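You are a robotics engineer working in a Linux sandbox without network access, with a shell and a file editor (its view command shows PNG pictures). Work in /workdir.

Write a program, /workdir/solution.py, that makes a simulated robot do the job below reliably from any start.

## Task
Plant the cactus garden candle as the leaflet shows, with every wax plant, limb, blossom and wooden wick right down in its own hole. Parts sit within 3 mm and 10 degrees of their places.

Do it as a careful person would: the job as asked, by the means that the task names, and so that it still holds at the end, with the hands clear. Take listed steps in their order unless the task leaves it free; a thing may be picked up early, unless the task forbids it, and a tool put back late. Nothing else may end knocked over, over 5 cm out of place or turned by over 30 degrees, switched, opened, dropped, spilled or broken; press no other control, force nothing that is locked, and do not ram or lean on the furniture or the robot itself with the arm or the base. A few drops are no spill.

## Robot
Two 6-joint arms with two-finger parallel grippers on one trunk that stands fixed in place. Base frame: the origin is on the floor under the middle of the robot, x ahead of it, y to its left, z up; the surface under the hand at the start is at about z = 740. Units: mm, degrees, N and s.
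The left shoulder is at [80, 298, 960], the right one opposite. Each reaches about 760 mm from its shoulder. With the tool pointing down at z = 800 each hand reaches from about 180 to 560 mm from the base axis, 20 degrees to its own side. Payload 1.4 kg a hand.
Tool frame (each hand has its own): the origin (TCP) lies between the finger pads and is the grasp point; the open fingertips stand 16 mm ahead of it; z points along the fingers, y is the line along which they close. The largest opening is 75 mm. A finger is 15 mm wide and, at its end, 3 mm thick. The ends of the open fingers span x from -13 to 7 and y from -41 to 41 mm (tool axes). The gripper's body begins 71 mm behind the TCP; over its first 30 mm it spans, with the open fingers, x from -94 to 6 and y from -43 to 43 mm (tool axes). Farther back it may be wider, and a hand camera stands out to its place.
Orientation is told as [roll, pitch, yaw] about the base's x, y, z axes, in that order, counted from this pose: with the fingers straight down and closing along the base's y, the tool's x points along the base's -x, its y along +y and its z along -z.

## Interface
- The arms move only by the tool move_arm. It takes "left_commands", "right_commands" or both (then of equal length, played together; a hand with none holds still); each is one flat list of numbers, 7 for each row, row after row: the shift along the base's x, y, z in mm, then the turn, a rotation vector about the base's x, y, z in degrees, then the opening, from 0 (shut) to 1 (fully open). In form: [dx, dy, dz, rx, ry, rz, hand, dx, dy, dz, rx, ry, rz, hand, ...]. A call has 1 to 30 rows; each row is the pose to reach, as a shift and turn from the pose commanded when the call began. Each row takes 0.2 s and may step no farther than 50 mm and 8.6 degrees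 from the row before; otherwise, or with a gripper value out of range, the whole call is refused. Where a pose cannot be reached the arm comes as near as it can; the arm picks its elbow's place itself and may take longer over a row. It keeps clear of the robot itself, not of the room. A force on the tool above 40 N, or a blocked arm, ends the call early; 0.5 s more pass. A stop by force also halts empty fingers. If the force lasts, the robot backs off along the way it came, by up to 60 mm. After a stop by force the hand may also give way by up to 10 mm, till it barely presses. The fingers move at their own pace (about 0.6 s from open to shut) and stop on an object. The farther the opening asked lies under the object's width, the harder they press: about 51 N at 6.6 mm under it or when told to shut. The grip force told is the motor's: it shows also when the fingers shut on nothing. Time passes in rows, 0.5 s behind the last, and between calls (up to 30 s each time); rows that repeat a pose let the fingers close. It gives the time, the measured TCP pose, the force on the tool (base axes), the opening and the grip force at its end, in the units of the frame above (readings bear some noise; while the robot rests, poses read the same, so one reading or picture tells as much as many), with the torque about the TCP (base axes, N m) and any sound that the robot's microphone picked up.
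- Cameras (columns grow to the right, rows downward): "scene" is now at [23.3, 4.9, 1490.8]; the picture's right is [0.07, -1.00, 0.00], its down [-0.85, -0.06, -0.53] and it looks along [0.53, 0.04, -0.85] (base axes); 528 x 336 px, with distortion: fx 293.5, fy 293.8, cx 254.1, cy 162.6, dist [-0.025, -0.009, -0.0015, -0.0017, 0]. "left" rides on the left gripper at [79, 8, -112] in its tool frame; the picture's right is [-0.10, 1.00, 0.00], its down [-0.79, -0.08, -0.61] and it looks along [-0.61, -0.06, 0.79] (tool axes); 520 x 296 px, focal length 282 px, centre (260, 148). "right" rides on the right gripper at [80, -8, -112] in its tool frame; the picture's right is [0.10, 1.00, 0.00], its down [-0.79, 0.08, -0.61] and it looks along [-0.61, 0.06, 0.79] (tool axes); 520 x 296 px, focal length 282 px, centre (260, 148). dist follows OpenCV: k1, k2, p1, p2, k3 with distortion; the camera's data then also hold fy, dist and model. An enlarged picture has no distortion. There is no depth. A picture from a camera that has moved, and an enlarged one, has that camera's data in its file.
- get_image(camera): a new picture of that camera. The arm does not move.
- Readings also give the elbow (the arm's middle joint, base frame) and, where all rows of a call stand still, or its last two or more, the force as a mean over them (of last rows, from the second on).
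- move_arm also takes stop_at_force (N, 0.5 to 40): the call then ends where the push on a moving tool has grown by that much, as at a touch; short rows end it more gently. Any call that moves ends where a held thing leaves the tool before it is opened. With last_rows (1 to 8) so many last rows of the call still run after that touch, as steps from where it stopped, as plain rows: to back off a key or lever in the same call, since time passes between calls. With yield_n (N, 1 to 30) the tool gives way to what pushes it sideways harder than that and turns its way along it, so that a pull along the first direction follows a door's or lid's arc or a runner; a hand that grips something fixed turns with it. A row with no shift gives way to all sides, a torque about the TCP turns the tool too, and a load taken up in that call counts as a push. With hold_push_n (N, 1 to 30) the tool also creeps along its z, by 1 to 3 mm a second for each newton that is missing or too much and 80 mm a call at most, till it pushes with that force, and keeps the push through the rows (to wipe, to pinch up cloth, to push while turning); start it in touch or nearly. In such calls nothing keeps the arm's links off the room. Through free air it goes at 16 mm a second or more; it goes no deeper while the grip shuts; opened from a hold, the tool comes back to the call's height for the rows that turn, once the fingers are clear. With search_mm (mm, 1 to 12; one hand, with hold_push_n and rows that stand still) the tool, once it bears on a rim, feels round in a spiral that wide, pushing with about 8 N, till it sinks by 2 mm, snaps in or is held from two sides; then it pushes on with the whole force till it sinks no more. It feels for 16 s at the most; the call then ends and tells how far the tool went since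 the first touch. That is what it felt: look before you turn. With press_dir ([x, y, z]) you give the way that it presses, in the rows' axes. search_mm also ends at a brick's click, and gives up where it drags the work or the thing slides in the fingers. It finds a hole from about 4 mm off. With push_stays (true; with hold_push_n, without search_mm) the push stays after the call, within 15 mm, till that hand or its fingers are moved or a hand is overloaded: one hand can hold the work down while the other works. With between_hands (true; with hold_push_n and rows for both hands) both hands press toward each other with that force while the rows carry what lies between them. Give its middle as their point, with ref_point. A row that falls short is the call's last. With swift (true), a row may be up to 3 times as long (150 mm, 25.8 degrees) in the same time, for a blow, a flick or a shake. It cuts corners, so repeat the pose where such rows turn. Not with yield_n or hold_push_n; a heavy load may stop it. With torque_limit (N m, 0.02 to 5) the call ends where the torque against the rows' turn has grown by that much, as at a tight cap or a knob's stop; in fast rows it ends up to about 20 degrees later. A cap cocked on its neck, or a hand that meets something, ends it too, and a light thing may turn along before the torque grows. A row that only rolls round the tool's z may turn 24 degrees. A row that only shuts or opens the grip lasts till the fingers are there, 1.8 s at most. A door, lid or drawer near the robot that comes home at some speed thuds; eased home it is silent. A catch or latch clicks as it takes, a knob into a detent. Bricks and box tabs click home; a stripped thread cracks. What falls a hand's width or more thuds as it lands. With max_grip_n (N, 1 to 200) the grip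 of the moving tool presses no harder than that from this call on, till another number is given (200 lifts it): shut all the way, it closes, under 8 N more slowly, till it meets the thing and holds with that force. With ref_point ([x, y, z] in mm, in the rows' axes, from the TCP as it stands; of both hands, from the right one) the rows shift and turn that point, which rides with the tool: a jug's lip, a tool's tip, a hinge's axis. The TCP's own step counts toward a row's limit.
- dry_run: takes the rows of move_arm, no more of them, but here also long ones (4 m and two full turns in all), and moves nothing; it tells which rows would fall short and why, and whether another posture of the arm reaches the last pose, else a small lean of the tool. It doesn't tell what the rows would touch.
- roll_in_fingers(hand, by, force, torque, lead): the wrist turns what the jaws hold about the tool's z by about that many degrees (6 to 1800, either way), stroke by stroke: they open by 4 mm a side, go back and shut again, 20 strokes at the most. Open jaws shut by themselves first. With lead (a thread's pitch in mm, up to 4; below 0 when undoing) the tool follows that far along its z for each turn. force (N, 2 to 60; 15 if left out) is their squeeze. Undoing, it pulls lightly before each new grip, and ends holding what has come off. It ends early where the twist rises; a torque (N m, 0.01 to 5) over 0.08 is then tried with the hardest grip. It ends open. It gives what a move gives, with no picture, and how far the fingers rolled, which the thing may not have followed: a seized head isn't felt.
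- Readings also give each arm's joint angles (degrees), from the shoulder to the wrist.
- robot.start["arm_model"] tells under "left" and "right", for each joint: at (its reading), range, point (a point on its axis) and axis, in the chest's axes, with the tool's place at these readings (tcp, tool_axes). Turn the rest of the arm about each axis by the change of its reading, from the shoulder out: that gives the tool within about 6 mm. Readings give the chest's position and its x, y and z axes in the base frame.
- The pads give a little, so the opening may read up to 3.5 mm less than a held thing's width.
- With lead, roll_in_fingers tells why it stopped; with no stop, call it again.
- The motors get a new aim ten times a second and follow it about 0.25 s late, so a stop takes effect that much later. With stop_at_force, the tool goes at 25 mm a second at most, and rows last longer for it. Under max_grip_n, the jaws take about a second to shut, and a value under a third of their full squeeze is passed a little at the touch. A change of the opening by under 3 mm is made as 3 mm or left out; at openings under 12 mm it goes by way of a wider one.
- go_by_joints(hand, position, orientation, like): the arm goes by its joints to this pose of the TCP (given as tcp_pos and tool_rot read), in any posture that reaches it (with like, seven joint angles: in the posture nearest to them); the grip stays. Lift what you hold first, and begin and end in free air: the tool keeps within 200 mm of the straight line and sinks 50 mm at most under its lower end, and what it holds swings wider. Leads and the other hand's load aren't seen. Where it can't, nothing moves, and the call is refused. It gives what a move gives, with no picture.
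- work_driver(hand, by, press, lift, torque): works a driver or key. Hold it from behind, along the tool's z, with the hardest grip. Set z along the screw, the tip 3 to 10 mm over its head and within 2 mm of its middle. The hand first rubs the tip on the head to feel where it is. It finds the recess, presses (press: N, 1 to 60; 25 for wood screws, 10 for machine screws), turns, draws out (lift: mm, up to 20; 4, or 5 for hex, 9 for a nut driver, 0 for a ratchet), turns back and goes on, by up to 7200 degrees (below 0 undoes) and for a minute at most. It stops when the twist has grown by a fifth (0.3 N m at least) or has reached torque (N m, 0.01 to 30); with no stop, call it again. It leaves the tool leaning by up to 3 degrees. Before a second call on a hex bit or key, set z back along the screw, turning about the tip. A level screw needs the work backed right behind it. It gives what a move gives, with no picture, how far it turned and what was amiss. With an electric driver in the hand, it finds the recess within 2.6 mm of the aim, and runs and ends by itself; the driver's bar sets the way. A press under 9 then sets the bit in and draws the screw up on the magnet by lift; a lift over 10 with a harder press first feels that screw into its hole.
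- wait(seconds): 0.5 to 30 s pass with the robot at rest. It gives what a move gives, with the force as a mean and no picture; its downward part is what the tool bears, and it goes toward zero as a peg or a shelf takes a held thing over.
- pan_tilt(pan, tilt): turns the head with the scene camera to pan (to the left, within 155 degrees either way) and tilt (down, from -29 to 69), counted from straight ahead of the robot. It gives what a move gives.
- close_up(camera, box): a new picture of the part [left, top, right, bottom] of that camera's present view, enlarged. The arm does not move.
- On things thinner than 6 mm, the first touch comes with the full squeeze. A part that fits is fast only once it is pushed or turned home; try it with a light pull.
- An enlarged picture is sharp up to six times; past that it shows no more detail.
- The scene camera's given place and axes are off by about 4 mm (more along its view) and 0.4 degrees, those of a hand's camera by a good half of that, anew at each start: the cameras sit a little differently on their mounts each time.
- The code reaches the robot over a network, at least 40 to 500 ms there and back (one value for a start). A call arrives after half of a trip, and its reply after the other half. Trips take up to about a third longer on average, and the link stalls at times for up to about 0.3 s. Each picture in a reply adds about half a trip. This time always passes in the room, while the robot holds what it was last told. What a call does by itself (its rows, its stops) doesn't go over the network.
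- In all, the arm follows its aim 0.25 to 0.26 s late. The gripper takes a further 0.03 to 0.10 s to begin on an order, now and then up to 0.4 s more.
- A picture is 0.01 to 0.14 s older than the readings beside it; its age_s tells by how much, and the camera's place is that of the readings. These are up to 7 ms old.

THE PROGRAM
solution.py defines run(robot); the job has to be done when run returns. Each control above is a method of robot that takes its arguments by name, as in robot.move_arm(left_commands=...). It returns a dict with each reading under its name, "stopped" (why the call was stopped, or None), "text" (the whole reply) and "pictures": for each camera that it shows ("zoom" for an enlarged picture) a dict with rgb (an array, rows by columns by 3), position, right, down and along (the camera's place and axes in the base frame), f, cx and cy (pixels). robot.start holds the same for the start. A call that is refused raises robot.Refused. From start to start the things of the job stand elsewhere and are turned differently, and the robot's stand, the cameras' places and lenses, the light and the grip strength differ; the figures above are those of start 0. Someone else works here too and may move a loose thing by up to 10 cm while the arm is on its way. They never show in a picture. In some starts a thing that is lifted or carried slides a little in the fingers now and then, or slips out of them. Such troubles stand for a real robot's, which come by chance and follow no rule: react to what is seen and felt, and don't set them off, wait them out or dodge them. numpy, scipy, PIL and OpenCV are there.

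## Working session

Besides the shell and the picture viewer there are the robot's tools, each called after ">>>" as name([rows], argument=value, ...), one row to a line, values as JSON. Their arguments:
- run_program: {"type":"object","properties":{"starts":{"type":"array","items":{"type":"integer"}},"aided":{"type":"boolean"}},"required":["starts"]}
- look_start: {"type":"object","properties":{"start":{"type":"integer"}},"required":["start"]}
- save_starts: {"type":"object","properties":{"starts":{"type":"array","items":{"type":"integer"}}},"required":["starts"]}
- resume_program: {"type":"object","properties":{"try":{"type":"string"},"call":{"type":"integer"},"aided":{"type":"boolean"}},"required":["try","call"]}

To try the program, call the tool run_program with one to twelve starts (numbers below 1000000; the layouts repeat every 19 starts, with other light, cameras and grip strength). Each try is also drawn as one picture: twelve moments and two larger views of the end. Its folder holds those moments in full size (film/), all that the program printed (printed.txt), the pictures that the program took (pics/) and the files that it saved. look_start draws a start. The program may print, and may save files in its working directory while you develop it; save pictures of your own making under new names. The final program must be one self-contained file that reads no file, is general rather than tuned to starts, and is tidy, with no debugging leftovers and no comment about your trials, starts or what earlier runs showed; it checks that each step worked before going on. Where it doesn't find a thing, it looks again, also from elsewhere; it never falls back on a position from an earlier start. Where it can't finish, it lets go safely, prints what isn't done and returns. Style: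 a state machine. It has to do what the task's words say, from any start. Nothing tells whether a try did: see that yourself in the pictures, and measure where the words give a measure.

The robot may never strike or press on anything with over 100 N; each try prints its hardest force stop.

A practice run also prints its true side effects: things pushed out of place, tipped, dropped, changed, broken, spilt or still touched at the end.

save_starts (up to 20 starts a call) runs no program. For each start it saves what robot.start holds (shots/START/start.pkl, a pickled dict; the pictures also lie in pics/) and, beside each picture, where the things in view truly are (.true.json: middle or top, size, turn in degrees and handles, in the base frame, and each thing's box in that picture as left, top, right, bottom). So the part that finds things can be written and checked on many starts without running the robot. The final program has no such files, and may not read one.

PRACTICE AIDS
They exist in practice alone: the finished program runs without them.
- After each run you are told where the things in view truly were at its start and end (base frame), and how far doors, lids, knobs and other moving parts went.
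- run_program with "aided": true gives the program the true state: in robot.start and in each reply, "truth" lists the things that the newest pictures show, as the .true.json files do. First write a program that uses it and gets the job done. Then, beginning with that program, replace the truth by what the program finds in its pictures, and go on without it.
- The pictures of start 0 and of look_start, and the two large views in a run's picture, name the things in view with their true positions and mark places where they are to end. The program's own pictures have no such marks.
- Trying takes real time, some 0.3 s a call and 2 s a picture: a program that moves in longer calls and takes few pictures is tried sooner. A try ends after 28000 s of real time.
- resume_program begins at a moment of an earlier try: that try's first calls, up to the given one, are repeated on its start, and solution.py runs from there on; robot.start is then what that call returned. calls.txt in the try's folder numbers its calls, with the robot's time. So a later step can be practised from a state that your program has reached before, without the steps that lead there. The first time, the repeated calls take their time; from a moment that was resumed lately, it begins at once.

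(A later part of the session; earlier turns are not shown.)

>>> run_program(starts=[174,175,176,177,178,179,180,181])

```text
start 174: the program ran to its end; ended at 1957 s after 1443 calls; force stops 0; side effects: none; picture: runs/073_start174/film.png
truly, at the start (base frame, mm): large barrel cactus middle [760.0, 214.0, 763.0], turned 134.0 degrees; tall cactus trunk middle [560.0, 291.0, 763.0], turned 51.0 degrees; small barrel cactus middle [798.0, 313.0, 756.0], turned -163.0 degrees; large cactus pad middle [653.0, -220.0, 785.0], turned 0.0 degrees; cactus arm middle [500.0, -359.0, 769.0], turned -113.0 degrees; cactus arm middle [490.0, -150.0, 769.0], turned 168.0 degrees; small cactus pad middle [558.0, 175.0, 774.0], turned -90.0 degrees; small cactus pad middle [558.0, 250.0, 774.0], turned -90.0 degrees; pink blossom middle [525.0, 249.0, 760.0], turned -128.0 degrees; yellow blossom middle [601.0, -209.0, 760.0], turned -59.0 degrees; orange blossom middle [612.0, -277.0, 760.0], turned 66.0 degrees; purple rosette middle [415.0, -199.0, 763.0], turned 35.0 degrees; green rosette middle [702.0, 388.0, 753.0], turned 60.0 degrees; red rosette middle [394.0, 170.0, 763.0], turned -71.0 degrees; blue rosette middle [555.0, 376.0, 762.0], turned 178.0 degrees; white rosette middle [396.0, 38.0, 762.0], turned 111.0 degrees
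truly, at the end (base frame, mm): large barrel cactus middle [638.0, 78.0, 797.0], turned -67.0 degrees; tall cactus trunk middle [643.0, -15.0, 822.0], turned -90.0 degrees; small barrel cactus middle [581.0, 0.0, 792.0], turned 138.0 degrees; large cactus pad middle [643.0, -114.0, 805.0], turned -87.0 degrees; cactus arm middle [643.0, -47.0, 848.0], turned -82.0 degrees; cactus arm middle [643.0, 17.0, 836.0], turned 154.0 degrees; small cactus pad middle [644.0, -132.0, 847.0], turned -85.0 degrees; small cactus pad middle [642.0, -96.0, 847.0], turned 92.0 degrees; pink blossom middle [638.0, 78.0, 823.0], turned -138.0 degrees; yellow blossom middle [643.0, -14.0, 872.0], turned -57.0 degrees; orange blossom middle [581.0, 0.0, 813.0], turned 147.0 degrees; purple rosette middle [579.0, 92.0, 788.0], turned 53.0 degrees; green rosette middle [578.0, 48.0, 787.0], turned 15.0 degrees; red rosette middle [579.0, -48.0, 788.0], turned -102.0 degrees; blue rosette middle [579.0, -91.0, 787.0], turned 128.0 degrees; white rosette middle [579.0, -134.0, 787.0], turned 118.0 degrees
lime small pad pick the left arm did not get through: stopped in row 8 (left hand): the held thing left the to @ 1061
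orange blossom pick it is not seen before the fingers @ 1301
planted 18 missing [] real 1972 cpu 215 mem 464

start 175: the program ran to its end; ended at 2311 s after 1342 calls; force stops 0; side effects: none; picture: runs/073_start175/film.png
truly, at the start (base frame, mm): large barrel cactus middle [553.0, 130.0, 777.0], turned -90.0 degrees; tall cactus trunk middle [518.0, 215.0, 764.0], turned 147.0 degrees; small barrel cactus middle [516.0, 338.0, 758.0], turned -34.0 degrees; large cactus pad middle [553.0, -270.0, 785.0], turned 0.0 degrees; cactus arm middle [600.0, -455.0, 769.0], turned -128.0 degrees; cactus arm middle [400.0, -415.0, 769.0], turned 53.0 degrees; small cactus pad middle [458.0, 125.0, 774.0], turned -90.0 degrees; small cactus pad middle [458.0, 200.0, 774.0], turned -90.0 degrees; pink blossom middle [434.0, 274.0, 760.0], turned 167.0 degrees; yellow blossom middle [486.0, -292.0, 760.0], turned 16.0 degrees; orange blossom middle [421.0, -363.0, 760.0], turned -57.0 degrees; purple rosette middle [363.0, -136.0, 763.0], turned -170.0 degrees; green rosette middle [323.0, 55.0, 762.0], turned -62.0 degrees; red rosette middle [606.0, 268.0, 763.0], turned -10.0 degrees; blue rosette middle [306.0, 161.0, 762.0], turned 180.0 degrees; white rosette middle [618.0, -314.0, 753.0], turned -156.0 degrees
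truly, at the end (base frame, mm): large barrel cactus middle [539.0, 28.0, 797.0], turned -100.0 degrees; tall cactus trunk middle [543.0, -65.0, 822.0], turned -90.0 degrees; small barrel cactus middle [481.0, -50.0, 792.0], turned 66.0 degrees; large cactus pad middle [543.0, -164.0, 805.0], turned -90.0 degrees; cactus arm middle [544.0, -97.0, 848.0], turned -47.0 degrees; cactus arm middle [543.0, -33.0, 836.0], turned 28.0 degrees; small cactus pad middle [543.0, -146.0, 847.0], turned 90.0 degrees; small cactus pad middle [543.0, -182.0, 847.0], turned -90.0 degrees; pink blossom middle [539.0, 27.0, 823.0], turned 131.0 degrees; yellow blossom middle [543.0, -65.0, 872.0], turned 38.0 degrees; orange blossom middle [480.0, -50.0, 813.0], turned 6.0 degrees; purple rosette middle [479.0, 42.0, 788.0], turned -147.0 degrees; green rosette middle [479.0, -2.0, 787.0], turned 15.0 degrees; red rosette middle [479.0, -98.0, 788.0], turned -73.0 degrees; blue rosette middle [479.0, -141.0, 787.0], turned 129.0 degrees; white rosette middle [479.0, -184.0, 787.0], turned 161.0 degrees
teal small barrel pick it is not seen before the fingers @ 530
planted 18 missing [] real 1996 cpu 151 mem 450

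start 176: the program ran to its end; ended at 2084 s after 1610 calls; force stops 0; side effects: none; picture: runs/073_start176/film.png
truly, at the start (base frame, mm): large barrel cactus middle [603.0, 280.0, 777.0], turned -90.0 degrees; tall cactus trunk middle [603.0, 355.0, 802.0], turned 0.0 degrees; small barrel cactus middle [697.0, 529.0, 758.0], turned 91.0 degrees; large cactus pad middle [603.0, -120.0, 785.0], turned 0.0 degrees; cactus arm middle [518.0, -219.0, 769.0], turned 130.0 degrees; cactus arm middle [660.0, -158.0, 769.0], turned 102.0 degrees; small cactus pad middle [508.0, 275.0, 774.0], turned -90.0 degrees; small cactus pad middle [508.0, 350.0, 774.0], turned -90.0 degrees; pink blossom middle [540.0, 388.0, 760.0], turned -13.0 degrees; yellow blossom middle [439.0, -78.0, 760.0], turned -12.0 degrees; orange blossom middle [515.0, -167.0, 760.0], turned 11.0 degrees; purple rosette middle [547.0, -284.0, 763.0], turned 151.0 degrees; green rosette middle [411.0, 95.0, 762.0], turned -33.0 degrees; red rosette middle [521.0, 484.0, 754.0], turned 134.0 degrees; blue rosette middle [417.0, 318.0, 762.0], turned 18.0 degrees; white rosette middle [383.0, -151.0, 762.0], turned -122.0 degrees
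truly, at the end (base frame, mm): large barrel cactus middle [589.0, 178.0, 797.0], turned -121.0 degrees; tall cactus trunk middle [593.0, 85.0, 822.0], turned -89.0 degrees; small barrel cactus middle [531.0, 100.0, 792.0], turned -130.0 degrees; large cactus pad middle [593.0, -14.0, 805.0], turned 90.0 degrees; cactus arm middle [593.0, 117.0, 836.0], turned 144.0 degrees; cactus arm middle [593.0, 53.0, 848.0], turned 103.0 degrees; small cactus pad middle [593.0, 4.0, 847.0], turned 90.0 degrees; small cactus pad middle [593.0, -32.0, 847.0], turned -90.0 degrees; pink blossom middle [589.0, 178.0, 823.0], turned 153.0 degrees; yellow blossom middle [593.0, 85.0, 872.0], turned 20.0 degrees; orange blossom middle [531.0, 100.0, 813.0], turned -32.0 degrees; purple rosette middle [529.0, 192.0, 788.0], turned 170.0 degrees; green rosette middle [529.0, 148.0, 787.0], turned -25.0 degrees; red rosette middle [529.0, 52.0, 788.0], turned 108.0 degrees; blue rosette middle [529.0, 9.0, 787.0], turned -45.0 degrees; white rosette middle [529.0, -34.0, 787.0], turned -124.0 degrees
lime large pad hand_over it is not seen before the fingers @ 478
white pale rosette insert it has not gone into its hole @ 987
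planted 18 missing [] real 2030 cpu 214 mem 437

start 177: the program ran to its end; ended at 1808 s after 1510 calls; force stops 0; side effects: none; picture: runs/073_start177/film.png
truly, at the start (base frame, mm): large barrel cactus middle [653.0, 280.0, 777.0], turned -90.0 degrees; tall cactus trunk middle [436.0, 389.0, 765.0], turned -61.0 degrees; large cactus pad middle [653.0, -120.0, 785.0], turned 0.0 degrees; cactus arm middle [484.0, -163.0, 769.0], turned -142.0 degrees; cactus arm middle [436.0, -100.0, 769.0], turned -159.0 degrees; small cactus pad middle [558.0, 275.0, 774.0], turned -90.0 degrees; small cactus pad middle [558.0, 350.0, 774.0], turned -90.0 degrees; pink blossom middle [509.0, 457.0, 760.0], turned 21.0 degrees; yellow blossom middle [495.0, -34.0, 760.0], turned -38.0 degrees; orange blossom middle [504.0, -212.0, 760.0], turned -66.0 degrees; purple rosette middle [703.0, -298.0, 763.0], turned 67.0 degrees; green rosette middle [394.0, 199.0, 762.0], turned 27.0 degrees; red rosette middle [486.0, 220.0, 763.0], turned -141.0 degrees; blue rosette middle [484.0, 457.0, 760.0], turned -173.0 degrees; white rosette middle [398.0, -259.0, 762.0], turned -142.0 degrees; wooden wick middle [463.0, -195.0, 769.0], turned -90.0 degrees
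truly, at the end (base frame, mm): large barrel cactus middle [638.0, 178.0, 797.0], turned -100.0 degrees; tall cactus trunk middle [643.0, 85.0, 822.0], turned -89.0 degrees; small barrel cactus middle [581.0, 100.0, 792.0], turned 77.0 degrees; large cactus pad middle [643.0, -14.0, 805.0], turned -90.0 degrees; cactus arm middle [643.0, 53.0, 848.0], turned -134.0 degrees; cactus arm middle [643.0, 117.0, 836.0], turned -160.0 degrees; small cactus pad middle [643.0, 4.0, 847.0], turned 90.0 degrees; small cactus pad middle [643.0, -32.0, 847.0], turned -91.0 degrees; pink blossom middle [638.0, 178.0, 823.0], turned 129.0 degrees; yellow blossom middle [643.0, 85.0, 872.0], turned -18.0 degrees; orange blossom middle [580.0, 100.0, 813.0], turned -34.0 degrees; purple rosette middle [579.0, 192.0, 788.0], turned 36.0 degrees; green rosette middle [579.0, 148.0, 787.0], turned 35.0 degrees; red rosette middle [578.0, 52.0, 788.0], turned -134.0 degrees; blue rosette middle [579.0, 9.0, 787.0], turned -143.0 degrees; white rosette middle [579.0, -34.0, 787.0], turned -153.0 degrees
planted 18 missing [] real 1729 cpu 168 mem 458

start 178: the program ran to its end; ended at 2055 s after 1574 calls; force stops 0; side effects: none; picture: runs/073_start178/film.png
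truly, at the start (base frame, mm): large barrel cactus middle [553.0, 230.0, 777.0], turned -89.0 degrees; tall cactus trunk middle [520.0, 237.0, 792.0], turned -90.0 degrees; small barrel cactus middle [527.0, 424.0, 767.0], turned -114.0 degrees; large cactus pad middle [553.0, -170.0, 785.0], turned 0.0 degrees; cactus arm middle [421.0, -367.0, 769.0], turned 3.0 degrees; cactus arm middle [267.0, -271.0, 748.0], turned 90.0 degrees; small cactus pad middle [458.0, 225.0, 774.0], turned -90.0 degrees; small cactus pad middle [458.0, 300.0, 774.0], turned -90.0 degrees; pink blossom middle [417.0, 291.0, 760.0], turned -42.0 degrees; yellow blossom middle [417.0, -111.0, 760.0], turned -110.0 degrees; orange blossom middle [503.0, -214.0, 760.0], turned -92.0 degrees; purple rosette middle [631.0, -264.0, 751.0], turned -123.0 degrees; green rosette middle [377.0, -67.0, 762.0], turned -3.0 degrees; red rosette middle [367.0, 152.0, 763.0], turned 109.0 degrees; blue rosette middle [328.0, 299.0, 762.0], turned 78.0 degrees; white rosette middle [551.0, -351.0, 762.0], turned 163.0 degrees
truly, at the end (base frame, mm): large barrel cactus middle [539.0, 128.0, 797.0], turned -111.0 degrees; tall cactus trunk middle [543.0, 35.0, 822.0], turned -90.0 degrees; small barrel cactus middle [481.0, 50.0, 792.0], turned -164.0 degrees; large cactus pad middle [543.0, -64.0, 805.0], turned -89.0 degrees; cactus arm middle [543.0, 67.0, 836.0], turned -19.0 degrees; cactus arm middle [543.0, 3.0, 848.0], turned 116.0 degrees; small cactus pad middle [543.0, -82.0, 847.0], turned -88.0 degrees; small cactus pad middle [543.0, -46.0, 847.0], turned 91.0 degrees; pink blossom middle [538.0, 128.0, 823.0], turned -55.0 degrees; yellow blossom middle [543.0, 35.0, 872.0],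 turned -76.0 degrees; orange blossom middle [480.0, 50.0, 813.0], turned -45.0 degrees; purple rosette middle [479.0, 142.0, 788.0], turned -93.0 degrees; green rosette middle [479.0, 98.0, 787.0], turned 19.0 degrees; red rosette middle [479.0, 2.0, 788.0], turned 0.0 degrees; blue rosette middle [479.0, -41.0, 787.0], turned 59.0 degrees; white rosette middle [479.0, -84.0, 787.0], turned 179.0 degrees
green large barrel pick it is not seen before the fingers @ 279
green trunk pick it is not seen before the fingers @ 363
green trunk hand_over the left arm did not get through: stopped in row 4 (left hand): the held thing left the to @ 402
planted 18 missing [] real 1970 cpu 223 mem 475

start 179: the program ran to its end; ended at 1815 s after 1370 calls; force stops 0; side effects: none; picture: runs/073_start179/film.png
truly, at the start (base frame, mm): large barrel cactus middle [693.0, 172.0, 763.0], turned 164.0 degrees; tall cactus trunk middle [363.0, 71.0, 762.0], turned 35.0 degrees; small barrel cactus middle [564.0, 207.0, 767.0], turned 12.0 degrees; large cactus pad middle [603.0, -220.0, 785.0], turned 0.0 degrees; cactus arm middle [593.0, -256.0, 769.0], turned 38.0 degrees; cactus arm middle [437.0, -416.0, 769.0], turned 116.0 degrees; small cactus pad middle [508.0, 175.0, 774.0], turned -90.0 degrees; small cactus pad middle [508.0, 250.0, 774.0], turned -90.0 degrees; pink blossom middle [473.0, 345.0, 760.0], turned 103.0 degrees; yellow blossom middle [450.0, -234.0, 760.0], turned -122.0 degrees; orange blossom middle [452.0, -286.0, 760.0], turned 171.0 degrees; purple rosette middle [649.0, -369.0, 763.0], turned -153.0 degrees; green rosette middle [634.0, 233.0, 760.0], turned -106.0 degrees; red rosette middle [443.0, 203.0, 763.0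], turned 77.0 degrees; blue rosette middle [357.0, 236.0, 762.0], turned 30.0 degrees; white rosette middle [485.0, -413.0, 762.0], turned 11.0 degrees
truly, at the end (base frame, mm): large barrel cactus middle [589.0, 78.0, 797.0], turned 170.0 degrees; tall cactus trunk middle [593.0, -15.0, 822.0], turned -90.0 degrees; small barrel cactus middle [531.0, 1.0, 792.0], turned -5.0 degrees; large cactus pad middle [593.0, -114.0, 805.0], turned -88.0 degrees; cactus arm middle [593.0, -47.0, 848.0], turned 52.0 degrees; cactus arm middle [593.0, 17.0, 836.0], turned 115.0 degrees; small cactus pad middle [594.0, -132.0, 847.0], turned -86.0 degrees; small cactus pad middle [592.0, -96.0, 847.0], turned 92.0 degrees; pink blossom middle [589.0, 77.0, 823.0], turned 73.0 degrees; yellow blossom middle [592.0, -15.0, 872.0], turned -103.0 degrees; orange blossom middle [531.0, 0.0, 813.0], turned -174.0 degrees; purple rosette middle [528.0, 92.0, 788.0], turned -103.0 degrees; green rosette middle [529.0, 48.0, 787.0], turned -108.0 degrees; red rosette middle [529.0, -48.0, 788.0], turned 56.0 degrees; blue rosette middle [529.0, -91.0, 787.0], turned -2.0 degrees; white rosette middle [529.0, -134.0, 787.0], turned 133.0 degrees
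lime large pad pick the fingers have not closed on it @ 390
planted 18 missing [] real 1775 cpu 172 mem 452

start 180: the program ran to its end; ended at 1737 s after 1320 calls; force stops 0; side effects: none; picture: runs/073_start180/film.png
truly, at the start (base frame, mm): large barrel cactus middle [553.0, 180.0, 777.0], turned -90.0 degrees; tall cactus trunk middle [471.0, 376.0, 762.0], turned -56.0 degrees; large cactus pad middle [553.0, -220.0, 785.0], turned 0.0 degrees; cactus arm middle [557.0, -250.0, 769.0], turned 167.0 degrees; cactus arm middle [338.0, -392.0, 769.0], turned -11.0 degrees; small cactus pad middle [458.0, 175.0, 774.0], turned -90.0 degrees; small cactus pad middle [458.0, 250.0, 774.0], turned -90.0 degrees; pink blossom middle [411.0, 339.0, 760.0], turned -137.0 degrees; yellow blossom middle [498.0, -195.0, 760.0], turned 97.0 degrees; orange blossom middle [505.0, -289.0, 760.0], turned -120.0 degrees; purple rosette middle [404.0, -264.0, 763.0], turned -72.0 degrees; green rosette middle [301.0, 10.0, 762.0], turned 122.0 degrees; red rosette middle [315.0, 148.0, 763.0], turned -92.0 degrees; blue rosette middle [339.0, 64.0, 762.0], turned -47.0 degrees; white rosette middle [401.0, -208.0, 762.0], turned -94.0 degrees; wooden wick middle [363.0, -295.0, 769.0], turned -90.0 degrees
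truly, at the end (base frame, mm): large barrel cactus middle [539.0, 78.0, 797.0], turned -108.0 degrees; tall cactus trunk middle [543.0, -15.0, 822.0], turned -90.0 degrees; small barrel cactus middle [481.0, 0.0, 792.0], turned 138.0 degrees; large cactus pad middle [543.0, -114.0, 805.0], turned -89.0 degrees; cactus arm middle [543.0, 17.0, 836.0], turned 132.0 degrees; cactus arm middle [543.0, -47.0, 848.0], turned 50.0 degrees; small cactus pad middle [543.0, -132.0, 847.0], turned -89.0 degrees; small cactus pad middle [542.0, -96.0, 847.0], turned 91.0 degrees; pink blossom middle [538.0, 78.0, 823.0], turned -177.0 degrees; yellow blossom middle [543.0, -15.0, 872.0], turned 58.0 degrees; orange blossom middle [481.0, 0.0, 813.0], turned 66.0 degrees; purple rosette middle [478.0, 92.0, 788.0], turned -41.0 degrees; green rosette middle [479.0, 48.0, 787.0], turned 114.0 degrees; red rosette middle [479.0, -48.0, 788.0], turned -119.0 degrees; blue rosette middle [479.0, -91.0, 787.0], turned -68.0 degrees; white rosette middle [479.0, -134.0, 787.0], turned 15.0 degrees
orange blossom pick it is not seen before the fingers @ 1188
planted 18 missing [] real 1704 cpu 150 mem 454

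start 181: the program ran to its end; ended at 1842 s after 1497 calls; force stops 0; side effects: none; picture: runs/073_start181/film.png
truly, at the start (base frame, mm): large barrel cactus middle [653.0, 180.0, 777.0], turned -90.0 degrees; tall cactus trunk middle [698.0, 252.0, 762.0], turned -52.0 degrees; small barrel cactus middle [662.0, 387.0, 758.0], turned 106.0 degrees; large cactus pad middle [653.0, -220.0, 785.0], turned 0.0 degrees; cactus arm middle [560.0, -409.0, 757.0], turned 180.0 degrees; cactus arm middle [513.0, -118.0, 769.0], turned 5.0 degrees; small cactus pad middle [558.0, 175.0, 774.0], turned -90.0 degrees; small cactus pad middle [558.0, 250.0, 774.0], turned -90.0 degrees; pink blossom middle [512.0, 323.0, 760.0], turned 10.0 degrees; yellow blossom middle [518.0, -256.0, 760.0], turned 58.0 degrees; orange blossom middle [558.0, -295.0, 765.0], turned -90.0 degrees; purple rosette middle [384.0, -182.0, 754.0], turned -155.0 degrees; green rosette middle [429.0, 216.0, 762.0], turned -56.0 degrees; red rosette middle [439.0, -33.0, 763.0], turned -4.0 degrees; blue rosette middle [589.0, 331.0, 762.0], turned -81.0 degrees; white rosette middle [400.0, -273.0, 762.0], turned 19.0 degrees
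truly, at the end (base frame, mm): large barrel cactus middle [639.0, 78.0, 797.0], turned -100.0 degrees; tall cactus trunk middle [643.0, -15.0, 822.0], turned -92.0 degrees; small barrel cactus middle [581.0, 1.0, 792.0], turned 45.0 degrees; large cactus pad middle [643.0, -114.0, 805.0], turned -92.0 degrees; cactus arm middle [642.0, -47.0, 848.0], turned -60.0 degrees; cactus arm middle [644.0, 17.0, 836.0], turned 4.0 degrees; small cactus pad middle [642.0, -132.0, 847.0], turned -93.0 degrees; small cactus pad middle [644.0, -96.0, 847.0], turned 88.0 degrees; pink blossom middle [639.0, 78.0, 823.0], turned -18.0 degrees; yellow blossom middle [643.0, -15.0, 872.0], turned -148.0 degrees; orange blossom middle [581.0, 1.0, 813.0], turned -137.0 degrees; purple rosette middle [579.0, 92.0, 788.0], turned -121.0 degrees; green rosette middle [579.0, 48.0, 787.0], turned -73.0 degrees; red rosette middle [579.0, -48.0, 788.0], turned -13.0 degrees; blue rosette middle [579.0, -91.0, 787.0], turned -116.0 degrees; white rosette middle [579.0, -134.0, 787.0], turned 74.0 degrees
yellow blossom pick it is not seen before the fingers @ 1162
planted 18 missing [] real 1797 cpu 171 mem 440
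```

```bash
cd /workdir && export OMP_NUM_THREADS=1 && python tmp/s3.py 073 2>&1 | tail -60; cat build.sh; wc -l src/*.py
```

```text
073_start174 low green trunk 0.67 | barrel/green cost 19.4 | barrel/teal cost 26.9 | pad/lime pick@1046: the held thing left the to | found pad 0 off z763 m1.03 @1064 | blossom/orange pick@1294: it is not seen before the  | ?orange | found blossom 92 off z757 m0.89 @1302
073_start175 barrel/teal pick@523: it is not seen before the  | ?teal | found barrel 107 off z758 m0.98 @531
073_start176 pad/lime hand_over@466: it is not seen before the  | SET_DOWN | found pad 214 off z755 m1.0 @491 | rosette/white insert@978: it has not gone into its h
073_start177 
073_start178 vain1 | low green large barrel 0.68 | barrel/green pick@273: it is not seen before the  | found barrel 0 off z763 m0.6 @280 | trunk/green pick@355: it is not seen before the  | found trunk 20 off z764 m0.86 @364 | trunk/green hand_over@397: the held thing left the to | found trunk 28 off z777 m0.96 @405
073_start179 pad/lime pick@377: the fingers have not close | found pad 0 off z763 m0.96 @391
073_start180 blossom/orange pick@1180: it is not seen before the  | ?orange | found blossom 50 off z756 m0.95 @1189
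073_start181 blossom/yellow pick@1155: it is not seen before the  | ?yellow | found blossom 61 off z761 m1.24 @1163
cd /workdir; cat src/[0-9]*.py "$@" > solution.py
    21 src/00_head.py
   122 src/10_kin.py
    21 src/20_board.py
   112 src/25_shapes.py
    36 src/26_gripper.py
   141 src/28_terrain.py
   229 src/30_view.py
   426 src/35_fit.py
   423 src/50_robot.py
   403 src/60_room.py
    99 src/65_grasps.py
   263 src/70_plan.py
    45 src/75_goals.py
   327 src/80_job.py
    45 src/dev1.py
    33 src/dev2.py
    51 src/dev3.py
   124 src/dev4.py
    36 src/dev5.py
     5 src/head.py
   119 src/kin.py
  3081 total
```

```bash
cd /workdir && cat src/75_goals.py
```

```text
# ------------------------------------------------------------------ the job
@dataclass(eq=False)
class Goal:
    """A hole that the leaflet shows a part in: in the trough, or on the part of another goal."""
    step: int
    name: str
    place: np.ndarray
    carrier: object = None
    part: Part = None
    failures: float = 0

    def ready(self):
        return not self.carrier or self.carrier.part is not None and self.carrier.part.pose is not None

    @property
    def kind(self):
        return self.name.split(" ", 1)[1]

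    def poses(self):
        """The pose that the leaflet shows and, at a cost, one that looks the same."""
        pose = self.carrier.part.pose @ self.place if self.carrier else self.place
        return [(pose, 0.0)] + [(pose @ SPINS[2][1], 25.0)] * (SYMMETRY[self.kind] == 2)

    def holds(self, pose, distance, degrees):
        return pose is not None and self.ready() and same_place(self.kind, pose, self.poses()[0][0], distance, degrees)


def leaflet_goals():
    """The leaflet's steps: the cacti and wicks, then the rosettes, then the limbs and blossoms."""
    def in_trough(step, name, hole):
        return Goal(step, name, frame(axis_turn(2, -90), (*TROUGH_HOLES[hole][:2], WAX)))

    def on(carrier, name, x, z, yaw=0):
        return Goal(4, name, frame(axis_turn(2, yaw), (x, 0, z)), carrier)

    barrel, trunk, pad, _, _, small = first = [in_trough(2, name, hole) for name, hole in (
        ("green large barrel", "large barrel"), ("green trunk", "trunk"), ("lime large pad", "large pad"),
        ("brown wick", "left wick"), ("brown wick", "right wick"), ("teal small barrel", "small barrel"))]
    rosettes = [in_trough(3, f"{colour} {kind}", colour + " rosette") for kind, colour in KIT if "rose" in kind]
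    return first + rosettes + [on(trunk, "green arm", -32, 41), on(trunk, "green arm", 32, 53),
                               on(pad, "lime small pad", -12.5, 53, 180), on(pad, "lime small pad", 12.5, 53),
                               on(trunk, "yellow blossom", 0, 87), on(barrel, "pink blossom", 0, 38),
                               on(small, "orange blossom", 0, 28)]
```

```bash
cd /workdir && cat src/25_shapes.py; ls runs/073_start176 | head -30; ls runs/073_start176/film
```

```text
# --------------------------------------------------------------- the parts
# A part's frame has its origin on the top of its peg and z along its axis.
class Solid:
    """A convex body. Each corner may tell how far the true outline strays from it."""

    def __init__(self, points):
        points = np.asarray(points, float)
        hull = ConvexHull(points[:, :3])
        self.corners = points[hull.vertices, :3]
        self.stray = points[hull.vertices, 3] if points.shape[1] > 3 else np.zeros(len(hull.vertices))
        self.faces = points[hull.simplices, :3]
        self.planes = np.unique(hull.equations.round(4), axis=0)


def ring(z, rx, stray=0.2, ry=None, x=0.0):
    a = np.arange(20) * np.pi / 10
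    return np.c_[x + rx * np.cos(a), (ry or rx) * np.sin(a), np.full(20, z), np.full(20, stray)]


def turned(*profile, x=0.0):
    """A round body from rows of height, radius and, if it is ragged, stray."""
    return Solid(np.vstack([ring(*row, x=x) for row in profile]))


def block(xs, ys, zs, stray=0.15):
    return Solid([(x, y, z, stray) for x in xs for y in ys for z in zs])


def round_peg(stray=0.12):
    return turned((1, 3, stray), (-8, 3, stray), (-9, 2, stray))


def flat_peg(width, thickness):
    return Solid([(sx * (width / 2 - cut), sy * (thickness / 2 - cut), z, 0.15)
                  for sx in (-1, 1) for sy in (-1, 1) for z, cut in ((1, 0), (-8, 0), (-9, 1))])


def branch(x, z):
    across = np.vstack([ring(end, 7.3, 0.4) for end in (0, x)])[:, [2, 1, 0, 3]] + [0, 0, z - 17, 0]
    return [Solid(across), turned((z - 23, 6, 0.6), (z - 18, 8.5, 0.4), (z, 8.5, 0.3), x=x)]


def rosette(*head, stray=0.2):
    return [round_peg(stray), turned((0, 10.5, stray), (1.5, 13, stray), (3.5, 13, stray)),
            turned(*[(z, radius, 1) for z, radius in head])]


LEAVES = (4.5, 13.7), (7.5, 15.6), (12, 13.3), (17.5, 4.5)
SOLIDS = {
    "large barrel": [round_peg(), turned(*[(z, radius, 0.5) for z, radius in (
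        (0, 17), (4, 21.7), (10, 24.4), (17, 24.7), (23, 23.6), (28, 21.3), (33, 16.3), (38, 5.5))])],
    "small barrel": [round_peg(), turned(*[(z, radius, 0.5) for z, radius in (
        (0, 12.8), (3, 16.4), (8, 18.3), (14, 18.6), (21, 16.2), (25, 11.5), (28, 5.5))])],
    "trunk": [flat_peg(12, 5), turned((0, 12.7, 0.4), (76, 12.7, 0.4), (82, 10.8, 0.4), (87, 6.5, 0.4)),
              *branch(-32, 41), *branch(32, 53)],
    "large pad": [flat_peg(12, 5), Solid(np.vstack(
        [ring(z, rx, 0.6, ry) for z, rx, ry in ((0, 10, 5), (8, 16.5, 6.3), (18, 21.5, 7), (33, 24, 7))]
        + [ring(z, 6.8, 0.3, x=x) for z in (43, 52.6) for x in (-16, 16)]))],
    "small pad": [flat_peg(8, 4), Solid(np.vstack(
        [ring(z, rx, 0.3, ry, x) for z, rx, ry, x in ((0, 6, 3.6, 0), (7, 9.4, 4.6, 2), (16, 12.2, 5.2, 5.1),
                                                     (26, 10.6, 4.8, 7.8), (32.4, 4.4, 2.8, 9.8))]))],
    "wick": [block((-6, 6), (-1, 1), (-11, 23), 0.4)],
    "arm": [round_peg(), turned((0, 8.4, 0.3), (21, 8.5, 0.3), (27, 7.1, 0.3), (31, 3.8, 0.3))],
    "blossom": [round_peg(), turned((0, 7), (1.3, 9.3), (2.5, 9.3)),
                turned((3, 11, 0.8), (6, 10.5, 0.8), (11, 5.7, 0.8), (13, 2, 0.8))],
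    "leafy rosette": rosette(*LEAVES),
    "pale rosette": rosette(*LEAVES, stray=3),
    "plump rosette": rosette((3, 14), (6, 15.4), (12, 11.4), (18, 4)),
    "rose": rosette((5, 13), (10, 15.4), (15, 11.9), (18, 5)),
}
SOLE = turned((0, 10.5), (1.5, 13))
PETALLED = [kind for kind in SOLIDS if "rose" in kind or kind == "blossom"]
# The radii of the smooth undersides of parts that are rough above.
SOLES = dict.fromkeys(PETALLED, 11.5) | {"blossom": 8, "large barrel": 14, "small barrel": 10}
# The heights and radii of balls that come close to the ribbed parts.
BALLS = {"large barrel": (15.5, 23.5), "small barrel": (11.5, 17.7)}
MIDDLES = {kind: np.array([0, 0, max(solid.corners[:, 2].max() for solid in solids) / 2 - 3])
           for kind, solids in SOLIDS.items()}
PEG_MIDDLE = np.array([0, 0, -5.0])
# In how many turns about its axis a part looks the same; a round one counts 36.
SYMMETRY = {kind: 36 for kind in SOLIDS} | {"trunk": 1, "small pad": 1, "large pad": 2, "wick": 2}
SPINS = {count: frame(axis_turn(2, np.arange(count) * 360 / count)) for count in (1, 2, 36)}
SIZES = {kind: np.linalg.norm(np.ptp(np.vstack([solid.corners for solid in solids]), axis=0))
         for kind, solids in SOLIDS.items()}
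PEGS = {kind: ROUND for kind in SOLIDS} | {"trunk": WIDE_SLOT, "large pad": WIDE_SLOT,
                                           "small pad": SHORT_SLOT, "wick": THIN_SLOT}
# The poses in which a part can sit in the trough or in a stand.
SEATS = {kind: np.array([frame(axis_turn(2, yaw + turn), at) for at, size, yaw in HOLES if size == PEGS[kind]
                         for turn in ((0, 180) if SYMMETRY[kind] == 1 else (0,))]) for kind in SOLIDS}


def attitudes(spins):
    """Turns of a part in steps of about 30 degrees, with so many degrees of spin about its axis."""
    return [axis_turn(2, heading) @ axis_turn(1, tilt) @ axis_turn(2, spin)
            for tilt, headings in ((0, 1), (30, 8), (50, 12), (90, 16), (135, 10), (180, 1))
            for heading in np.arange(headings) * 360 / headings for spin in range(0, spins, 30)]


ATTITUDES = {1: attitudes(360), 2: attitudes(180), 36: attitudes(1)}


def unlike(kind, A, B):
    """Degrees between two turns of a part, as far as they can be told apart."""
    traces = np.einsum("ij,nji->n", A.T @ B, SPINS[SYMMETRY[kind]][:, :3, :3])
    cos = A[:, 2] @ B[:, 2] if SYMMETRY[kind] > 2 else (traces.max() - 1) / 2
    return np.degrees(np.arccos(np.clip(cos, -1, 1)))


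def same_place(kind, A, B, distance, degrees):
    return np.linalg.norm(A[:3, 3] - B[:3, 3]) < distance and unlike(kind, A[:3, :3], B[:3, :3]) < degrees
calls.txt
cp
film
film.png
fits
k.pkl
pics
printed.txt
solution.py
trace.txt
00_0s.png
01_38s.png
02_115s.png
03_189s.png
04_300s.png
05_467s.png
06_720s.png
07_890s.png
08_1104s.png
09_1363s.png
10_1773s.png
11_2084s.png
```

```bash
cd /workdir && cat src/80_job.py
```

```text
# How many troubles are put up with: in one hold of a part, over one goal, and in all.
MISSES, ATTEMPTS, PATIENCE = 7, 12, 80
# Pushes in newtons and sways in millimetres with which a peg finds its hole, and then goes down in it.
SEEKING = (1.5, 0), (0.8, 2.5), (0.8, 4), (1.0, 5.5)
SINKING = (1.5, 0), (1.5, 0), (1.5, 2), (2.5, 3)


def peg_length(part):
    return -SOLIDS[part.kind][0].corners[:, 2].min()


class Job:
    """The state machine. Each state is a method that gives the next one.

    A part goes pick, check_hold, (show,) plan_on, (hand_over,) line_up, insert, release; set_down ends a hold
    that leads nowhere. take_stock and choose come between the parts, and recover follows on every Trouble.
    """

    def __init__(self, robot):
        self.room, self.goals = Room(robot), leaflet_goals()
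        self.goal, self.part, self.way, self.grasp = None, None, None, None
        self.ready, self.inspected = False, False
        self.plans, self.misses, self.troubles = 0, 0, 0

    def run(self):
        state = self.get_ready
        while state and self.troubles < PATIENCE + 4:
            try:
                state = state()
            except (Trouble, self.room.link.robot.Refused, ValueError, cv2.error) as trouble:
                print(f"{self.part or 'Getting ready'}: {trouble}")
                self.troubles += 1 if self.ready else PATIENCE // 4
                state = self.recover
        for goal in self.goals:
            if not goal.part:
                print(f"Not done: the {goal.name} is not planted.")

    # -- states
    def get_ready(self):
        for hand in self.room.hands:
            hand.grip(FULL_OPENING)
            hand.travel([PARKING[hand.name]])
        self.room.find_board()
        for hand in self.room.hands:
            self.room.calibrate(hand)
            self.room.go(hand, PARKING[hand.name])
        self.ready = True
        return self.take_stock

    def take_stock(self):
        self.room.park()
        self.room.audit()
        self.room.sockets = [(goal.name, goal.poses()[0][0]) for goal in self.goals if goal.carrier and goal.ready()]
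        self.room.survey()
        for goal in self.goals:
            if goal.part and not goal.holds(goal.part.pose, 6, 20):
                goal.part = None
            if not goal.part:
                goal.part = next((part for part in self.candidates(goal) if goal.holds(part.pose, 2, 7)), None)
        return self.choose

    def choose(self):
        waiting = [goal for goal in self.goals if not goal.part and goal.ready() and goal.failures < ATTEMPTS]
        if self.troubles >= PATIENCE or self.inspected and not waiting:
            return self.finish
        if not waiting:
            return self.inspect
        self.goal = min(waiting, key=lambda goal: (goal.step, goal.failures // 3))
        for plan in (Planner.from_rest, Planner.rescue):
            ways = [(plan(self.planner(part)), part) for part in self.candidates(self.goal)]
            self.way, self.part = min(ways, key=lambda entry: entry[0].cost, default=(Way(), None))
            if self.way.hand:
                return self.pick
        self.goal.failures += 3
        for part in self.candidates(self.goal):
            part.doubtful = True
        return self.take_stock

    def pick(self):
        self.plans, self.misses, self.inspected = 0, 0, False
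        self.seize(self.way.hand, self.way.grasp, self.way.width)
        self.withdraw()
        return self.check_hold

    def check_hold(self):
        hand = self.holder()
        hand.grip(0)
        if hand.slipped():
            raise Trouble("it has slipped")
        for movers, shift, turn, least in (([], 1.2, 3, 0.04), ([hand.other], 2, 7, 0)):
            if self.refit_held(self.room.observe(self.part.points(), self.part, movers), shift, turn, least=least):
                return self.plan_on
        return self.show

    def show(self):
        hand = self.holder()
        self.room.go(hand, self.planner(self.part).showing(hand))
        views = self.room.observe(self.part.points(), self.part, [hand.other])
        self.room.turn_to_suit(self.part, views, hand.pinch())
        if self.refit_held(views, 1.2, 3):
            return self.plan_on
        hand.carry()
        self.misses += 1
        raise Trouble("it is not seen in the fingers")

    def plan_on(self):
        hand, planner, self.way = self.holder(), self.planner(self.part), Way()
        self.plans += 1
        if self.plans < 8 and self.misses < 4:
            self.way = planner.from_hand(hand, self.grasp)
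        if not self.way.hand:
            self.goal.failures += 1
            self.way = planner.to_stand(hand) if self.plans < 12 else Way()
        if not self.way.hand:
            return self.set_down
        return self.hand_over if self.way.target is None else self.line_up

    def hand_over(self):
        giver = self.holder()
        self.room.go(giver, self.way.meeting)
        self.seize(giver.other, self.way.next_grasp, self.way.next_width)
        self.let_go(giver)
        return self.check_hold

    def line_up(self):
        hand, planned = self.holder(), self.holder().hold
        self.room.go(hand, hand.solve(self.tool_over(LIFT))[0])
        hand.creep(self.tool_over(peg_length(self.part) + 9), 6 * UP, fresh=True)
        views = []
        for _ in range(4):
            views += self.look_at_seat([hand.other], views)
            self.find_seat(views)
            if sum(view.hand is hand.other and view.slack < 1 for view in views) > 1:
                break
        if not self.refit_held(views, 1.8, 3, pegs=True):
            raise Trouble("it is not seen over its hole")
        if same_place(self.part.kind, hand.hold, planned, 6, 8):
            return self.insert
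        self.withdraw()
        return self.plan_on

    def insert(self):
        hand, seat, peg = self.holder(), self.way.target, peg_length(self.part)
        for _ in range(3):
            if np.linalg.norm(hand.creep(self.tool_over(peg + 3), 6 * UP)[:2]) < 0.9:
                break
        hand.creep_on(self.tool_over(peg - 2))
        for force, sway in SEEKING[self.part.kind == "wick":]:
            hand.press(self.tool_over(np.clip(self.height(), peg - 2, peg)), seat[:3, 3], force, sway)
            if self.height() < peg - 3:
                break
        for force, sway in SINKING if self.height() < peg - 1.5 else ():
            hand.press(self.tool_over(max(self.height() - 4, 0)), seat[:3, 3], force, sway)
            if self.height() < 1.6 or np.linalg.norm(self.part.pose[:2, 3] - seat[:2, 3]) > 3.5:
                break
        hand.press(self.tool_over(max(self.height(), 0)), seat[:3, 3], 0.5)
        felt = self.part.pose
        seen = abs(self.height()) < 5.5 and any(self.refit_held(self.look_at_seat(movers), 1.2, 3)
                                                for movers in ([], [hand.other]))
        if abs(self.height()) > (5 if seen else 2.5) or not all(same_place(self.part.kind, self.part.pose, pose, 6, 15)
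                                                                for pose in (seat, felt)):
            self.withdraw()
            raise Trouble("it has not gone into its hole")
        return self.release

    def release(self):
        """A carrier that leant under the hand stands upright again once that is off."""
        self.let_go(self.holder())
        seat, carrier = self.way.target, self.carrier()
        if carrier:
            carrier.pose = upended(carrier.pose, carrier.pose[:3, 3], UP)
            seat = self.goal.poses()[0][0]
        if not self.room.sits(self.part, seat):
            raise Trouble("it is not seen to sit in its hole")
        if self.goal.holds(self.part.pose, 3, 10):
            self.goal.part = self.part
            print(f"{self.part}: planted")
        else:
            self.goal.failures += 0.5
        return self.take_stock

    def set_down(self):
        hand = self.holder()
        self.way = self.planner(self.part).laying(hand)
        self.room.go(hand, hand.solve(self.tool_over(LIFT))[0])
        hand.creep(self.tool_over(6), 6 * UP, fresh=True)
        hand.creep_on(self.tool_over(-1))
        self.let_go(hand)
        self.part.doubtful = True
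        return self.take_stock

    def inspect(self):
        """Looks at all that is planted once more; a part that sits right speaks for the one that carries it."""
        self.inspected, carriers = True, [goal.carrier for goal in self.goals if goal.part]
        self.room.observe(np.array([0, 0, WAX + 20]) + CROSS * [50, 110, 20], None, self.room.hands, 30)
        for goal in self.goals:
            if goal.part and goal not in carriers and not self.room.sits(goal.part, goal.part.pose):
                goal.part, goal.failures = None, goal.failures + 1
        return self.take_stock

    def finish(self):
        self.room.park()

    def recover(self):
        if not self.ready:
            return self.get_ready if self.troubles < PATIENCE else None
        if self.goal:
            self.goal.failures += 1
        self.misses += 1
        self.room.link.call("wait", seconds=1.0)
        hand = self.holder()
        if hand and hand.slipped():
            self.misses = MISSES
            if hand.tool()[2, 3] < RIM + 15 or hand.read("finger_gap") < 1.2 and self.part.kind != "wick":
                self.part.pose = None
                self.let_go(hand)
        for hand in sorted(self.room.hands, key=lambda hand: hand.part is not None):
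            if hand.room(hand.joints()[None], self.room.terrain())[0] < 2:
                self.withdraw() if hand.part else self.let_go(hand)
        if not self.holder():
            return self.take_stock
        return self.check_hold if self.misses < MISSES and self.troubles < PATIENCE else self.set_down

    # -- what the states share
    def holder(self):
        return next((hand for hand in self.room.hands if hand.part), None)

    def carrier(self):
        """The part that the seat ahead is on, or None if that is in the trough or in a stand."""
        return self.goal.carrier.part if self.goal.carrier and self.goal.holds(self.way.target, 3, 10) else None

    def candidates(self, goal):
        planted = [other.part for other in self.goals]
        return [part for part in self.room.lying() if str(part) == goal.name and part not in planted]

    def planner(self, part):
        return Planner(self.room, part, self.goal.poses(), int(self.goal.failures))

    def tool_over(self, height):
        return shifted(self.way.target, height * UP) @ inverse(self.holder().hold)

    def height(self):
        return self.part.pose[2, 3] - self.way.target[2, 3]

    def look_at_seat(self, movers, before=()):
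        points = np.vstack([self.part.points(), apply(self.way.target, np.repeat(CROSS * [25, 25, 0], 4, axis=0))])
        peg = apply(self.part.pose, [(0, 0, -depth) for depth in (3, 5, 7, 9)])
        mouth = apply(self.way.target, 4 * CROSS[[0, 1, 3, 4]] + UP)
        return self.room.observe(points, self.part, movers, 18, np.vstack([peg, mouth]), before)

    def find_seat(self, views):
        """Mends the views by the hole, or the views and the seat by the part that it is on."""
        X, carrier = self.way.target[:3, 3], self.carrier()
        if not carrier:
            for view in views:
                if view.slack > 0.7:
                    miss = find_hole(view, PEGS[self.part.kind], self.way.target, self.part.body())
                    if miss is not None:
                        view.mend(miss, 0.4)
        else:
            before = carrier.pose
            carrier.doubtful = not self.room.refit(carrier, views, 0.3, np.array([1, 1, 2]),
                                                   about=frame(p=before[:3, 3]), loose=False)
            if carrier.doubtful:
                self.misses += 1
                raise Trouble(f"the {carrier} is not seen")
            self.way.target = shifted(self.way.target, apply(carrier.pose @ inverse(before), X) - X)

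    def refit_held(self, views, shift, turn, **options):
        hand = self.holder()
        slack = min([view.slack for view in views if view.hand is hand], default=2.0)
        return self.room.refit(self.part, views, np.array([shift, slack + 0.5, shift]), np.array([0.4, 1, 0.4]) * turn,
                               4 + 0.8 * turn, hand.pinch(), **options)

    def seize(self, hand, grasp, width):
        """Closes a hand on the part, unless that is not seen where it was thought to be."""
        room, part, before = self.room, self.part, self.part.pose
        hand.grip(opened(width, TAKING))
        room.go(hand, hand.solve(backed(part.pose @ grasp, STANDOFF))[0])
        tool = part.pose @ grasp
        start = -10 * tool[:3, 2]
        hand.creep(backed(tool, STANDOFF - 10), start, fresh=True)
        views = room.observe(part.points(), part)
        found = self.refit_held(views, 1.2, 2.5) if hand.other.part else room.refit(part, views, np.array([1, 1, 0.5]), 1.5)
        if not found or not same_place(part.kind, part.pose, before, 7, 12):
            hand.glide(start)
            part.doubtful = not hand.other.part
            raise Trouble("it is not seen before the fingers")
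        tool = frame(tool[:3, :3], (part.pose @ grasp)[:3, 3])
        for _ in range(3):
            if np.linalg.norm(hand.creep(tool, start)) < 1.5:
                break
        force = SHARED_GRIP_FORCE if hand.other.part and part.kind in PETALLED else GRIP_FORCE
        if hand.other.part:
            hand.other.grip(0, force=force)
        hand.grip(0, force=force)
        hand.width = width
        if hand.slipped() or hand.read("finger_gap") > width + 2.5:
            self.let_go(hand)
            part.doubtful = not hand.other.part
            raise Trouble("the fingers have not closed on it")
        self.grasp = inverse(part.pose) @ tool
        hand.part, hand.hold = part, inverse(self.grasp)
        hand.carry()

    def withdraw(self):
        if not self.holder().withdraw(self.room.terrain()):
            self.let_go(self.holder())
            self.part.doubtful = True
            raise Trouble("it sticks")

    def let_go(self, hand):
        """Opens a hand as far as there is room, also among the part's own branches, and draws it back along its fingers."""
        openings = np.maximum(opened(hand.width, np.array([LEAVING, 5.5, 8, 11, 15])), hand.opening)
        clear = hand.room(np.array([hand.joints()] * len(openings)), self.room.terrain(), 0, openings) > 0
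        openings = openings[max(np.argmin(np.append(clear, False)) - 1, 0)::-1]
        body = hand.part.body() if hand.part and hand.part.pose is not None else []
        tiers = room_from(apply(hand.tool(), gripper_points(hand.name, openings)[0]), 0, body)
        hand.part = None
        hand.grip(openings[tiers.argmax()])
        hand.glide(-STANDOFF * hand.tool()[:3, 2])


def run(robot):
    Job(robot).run()
```

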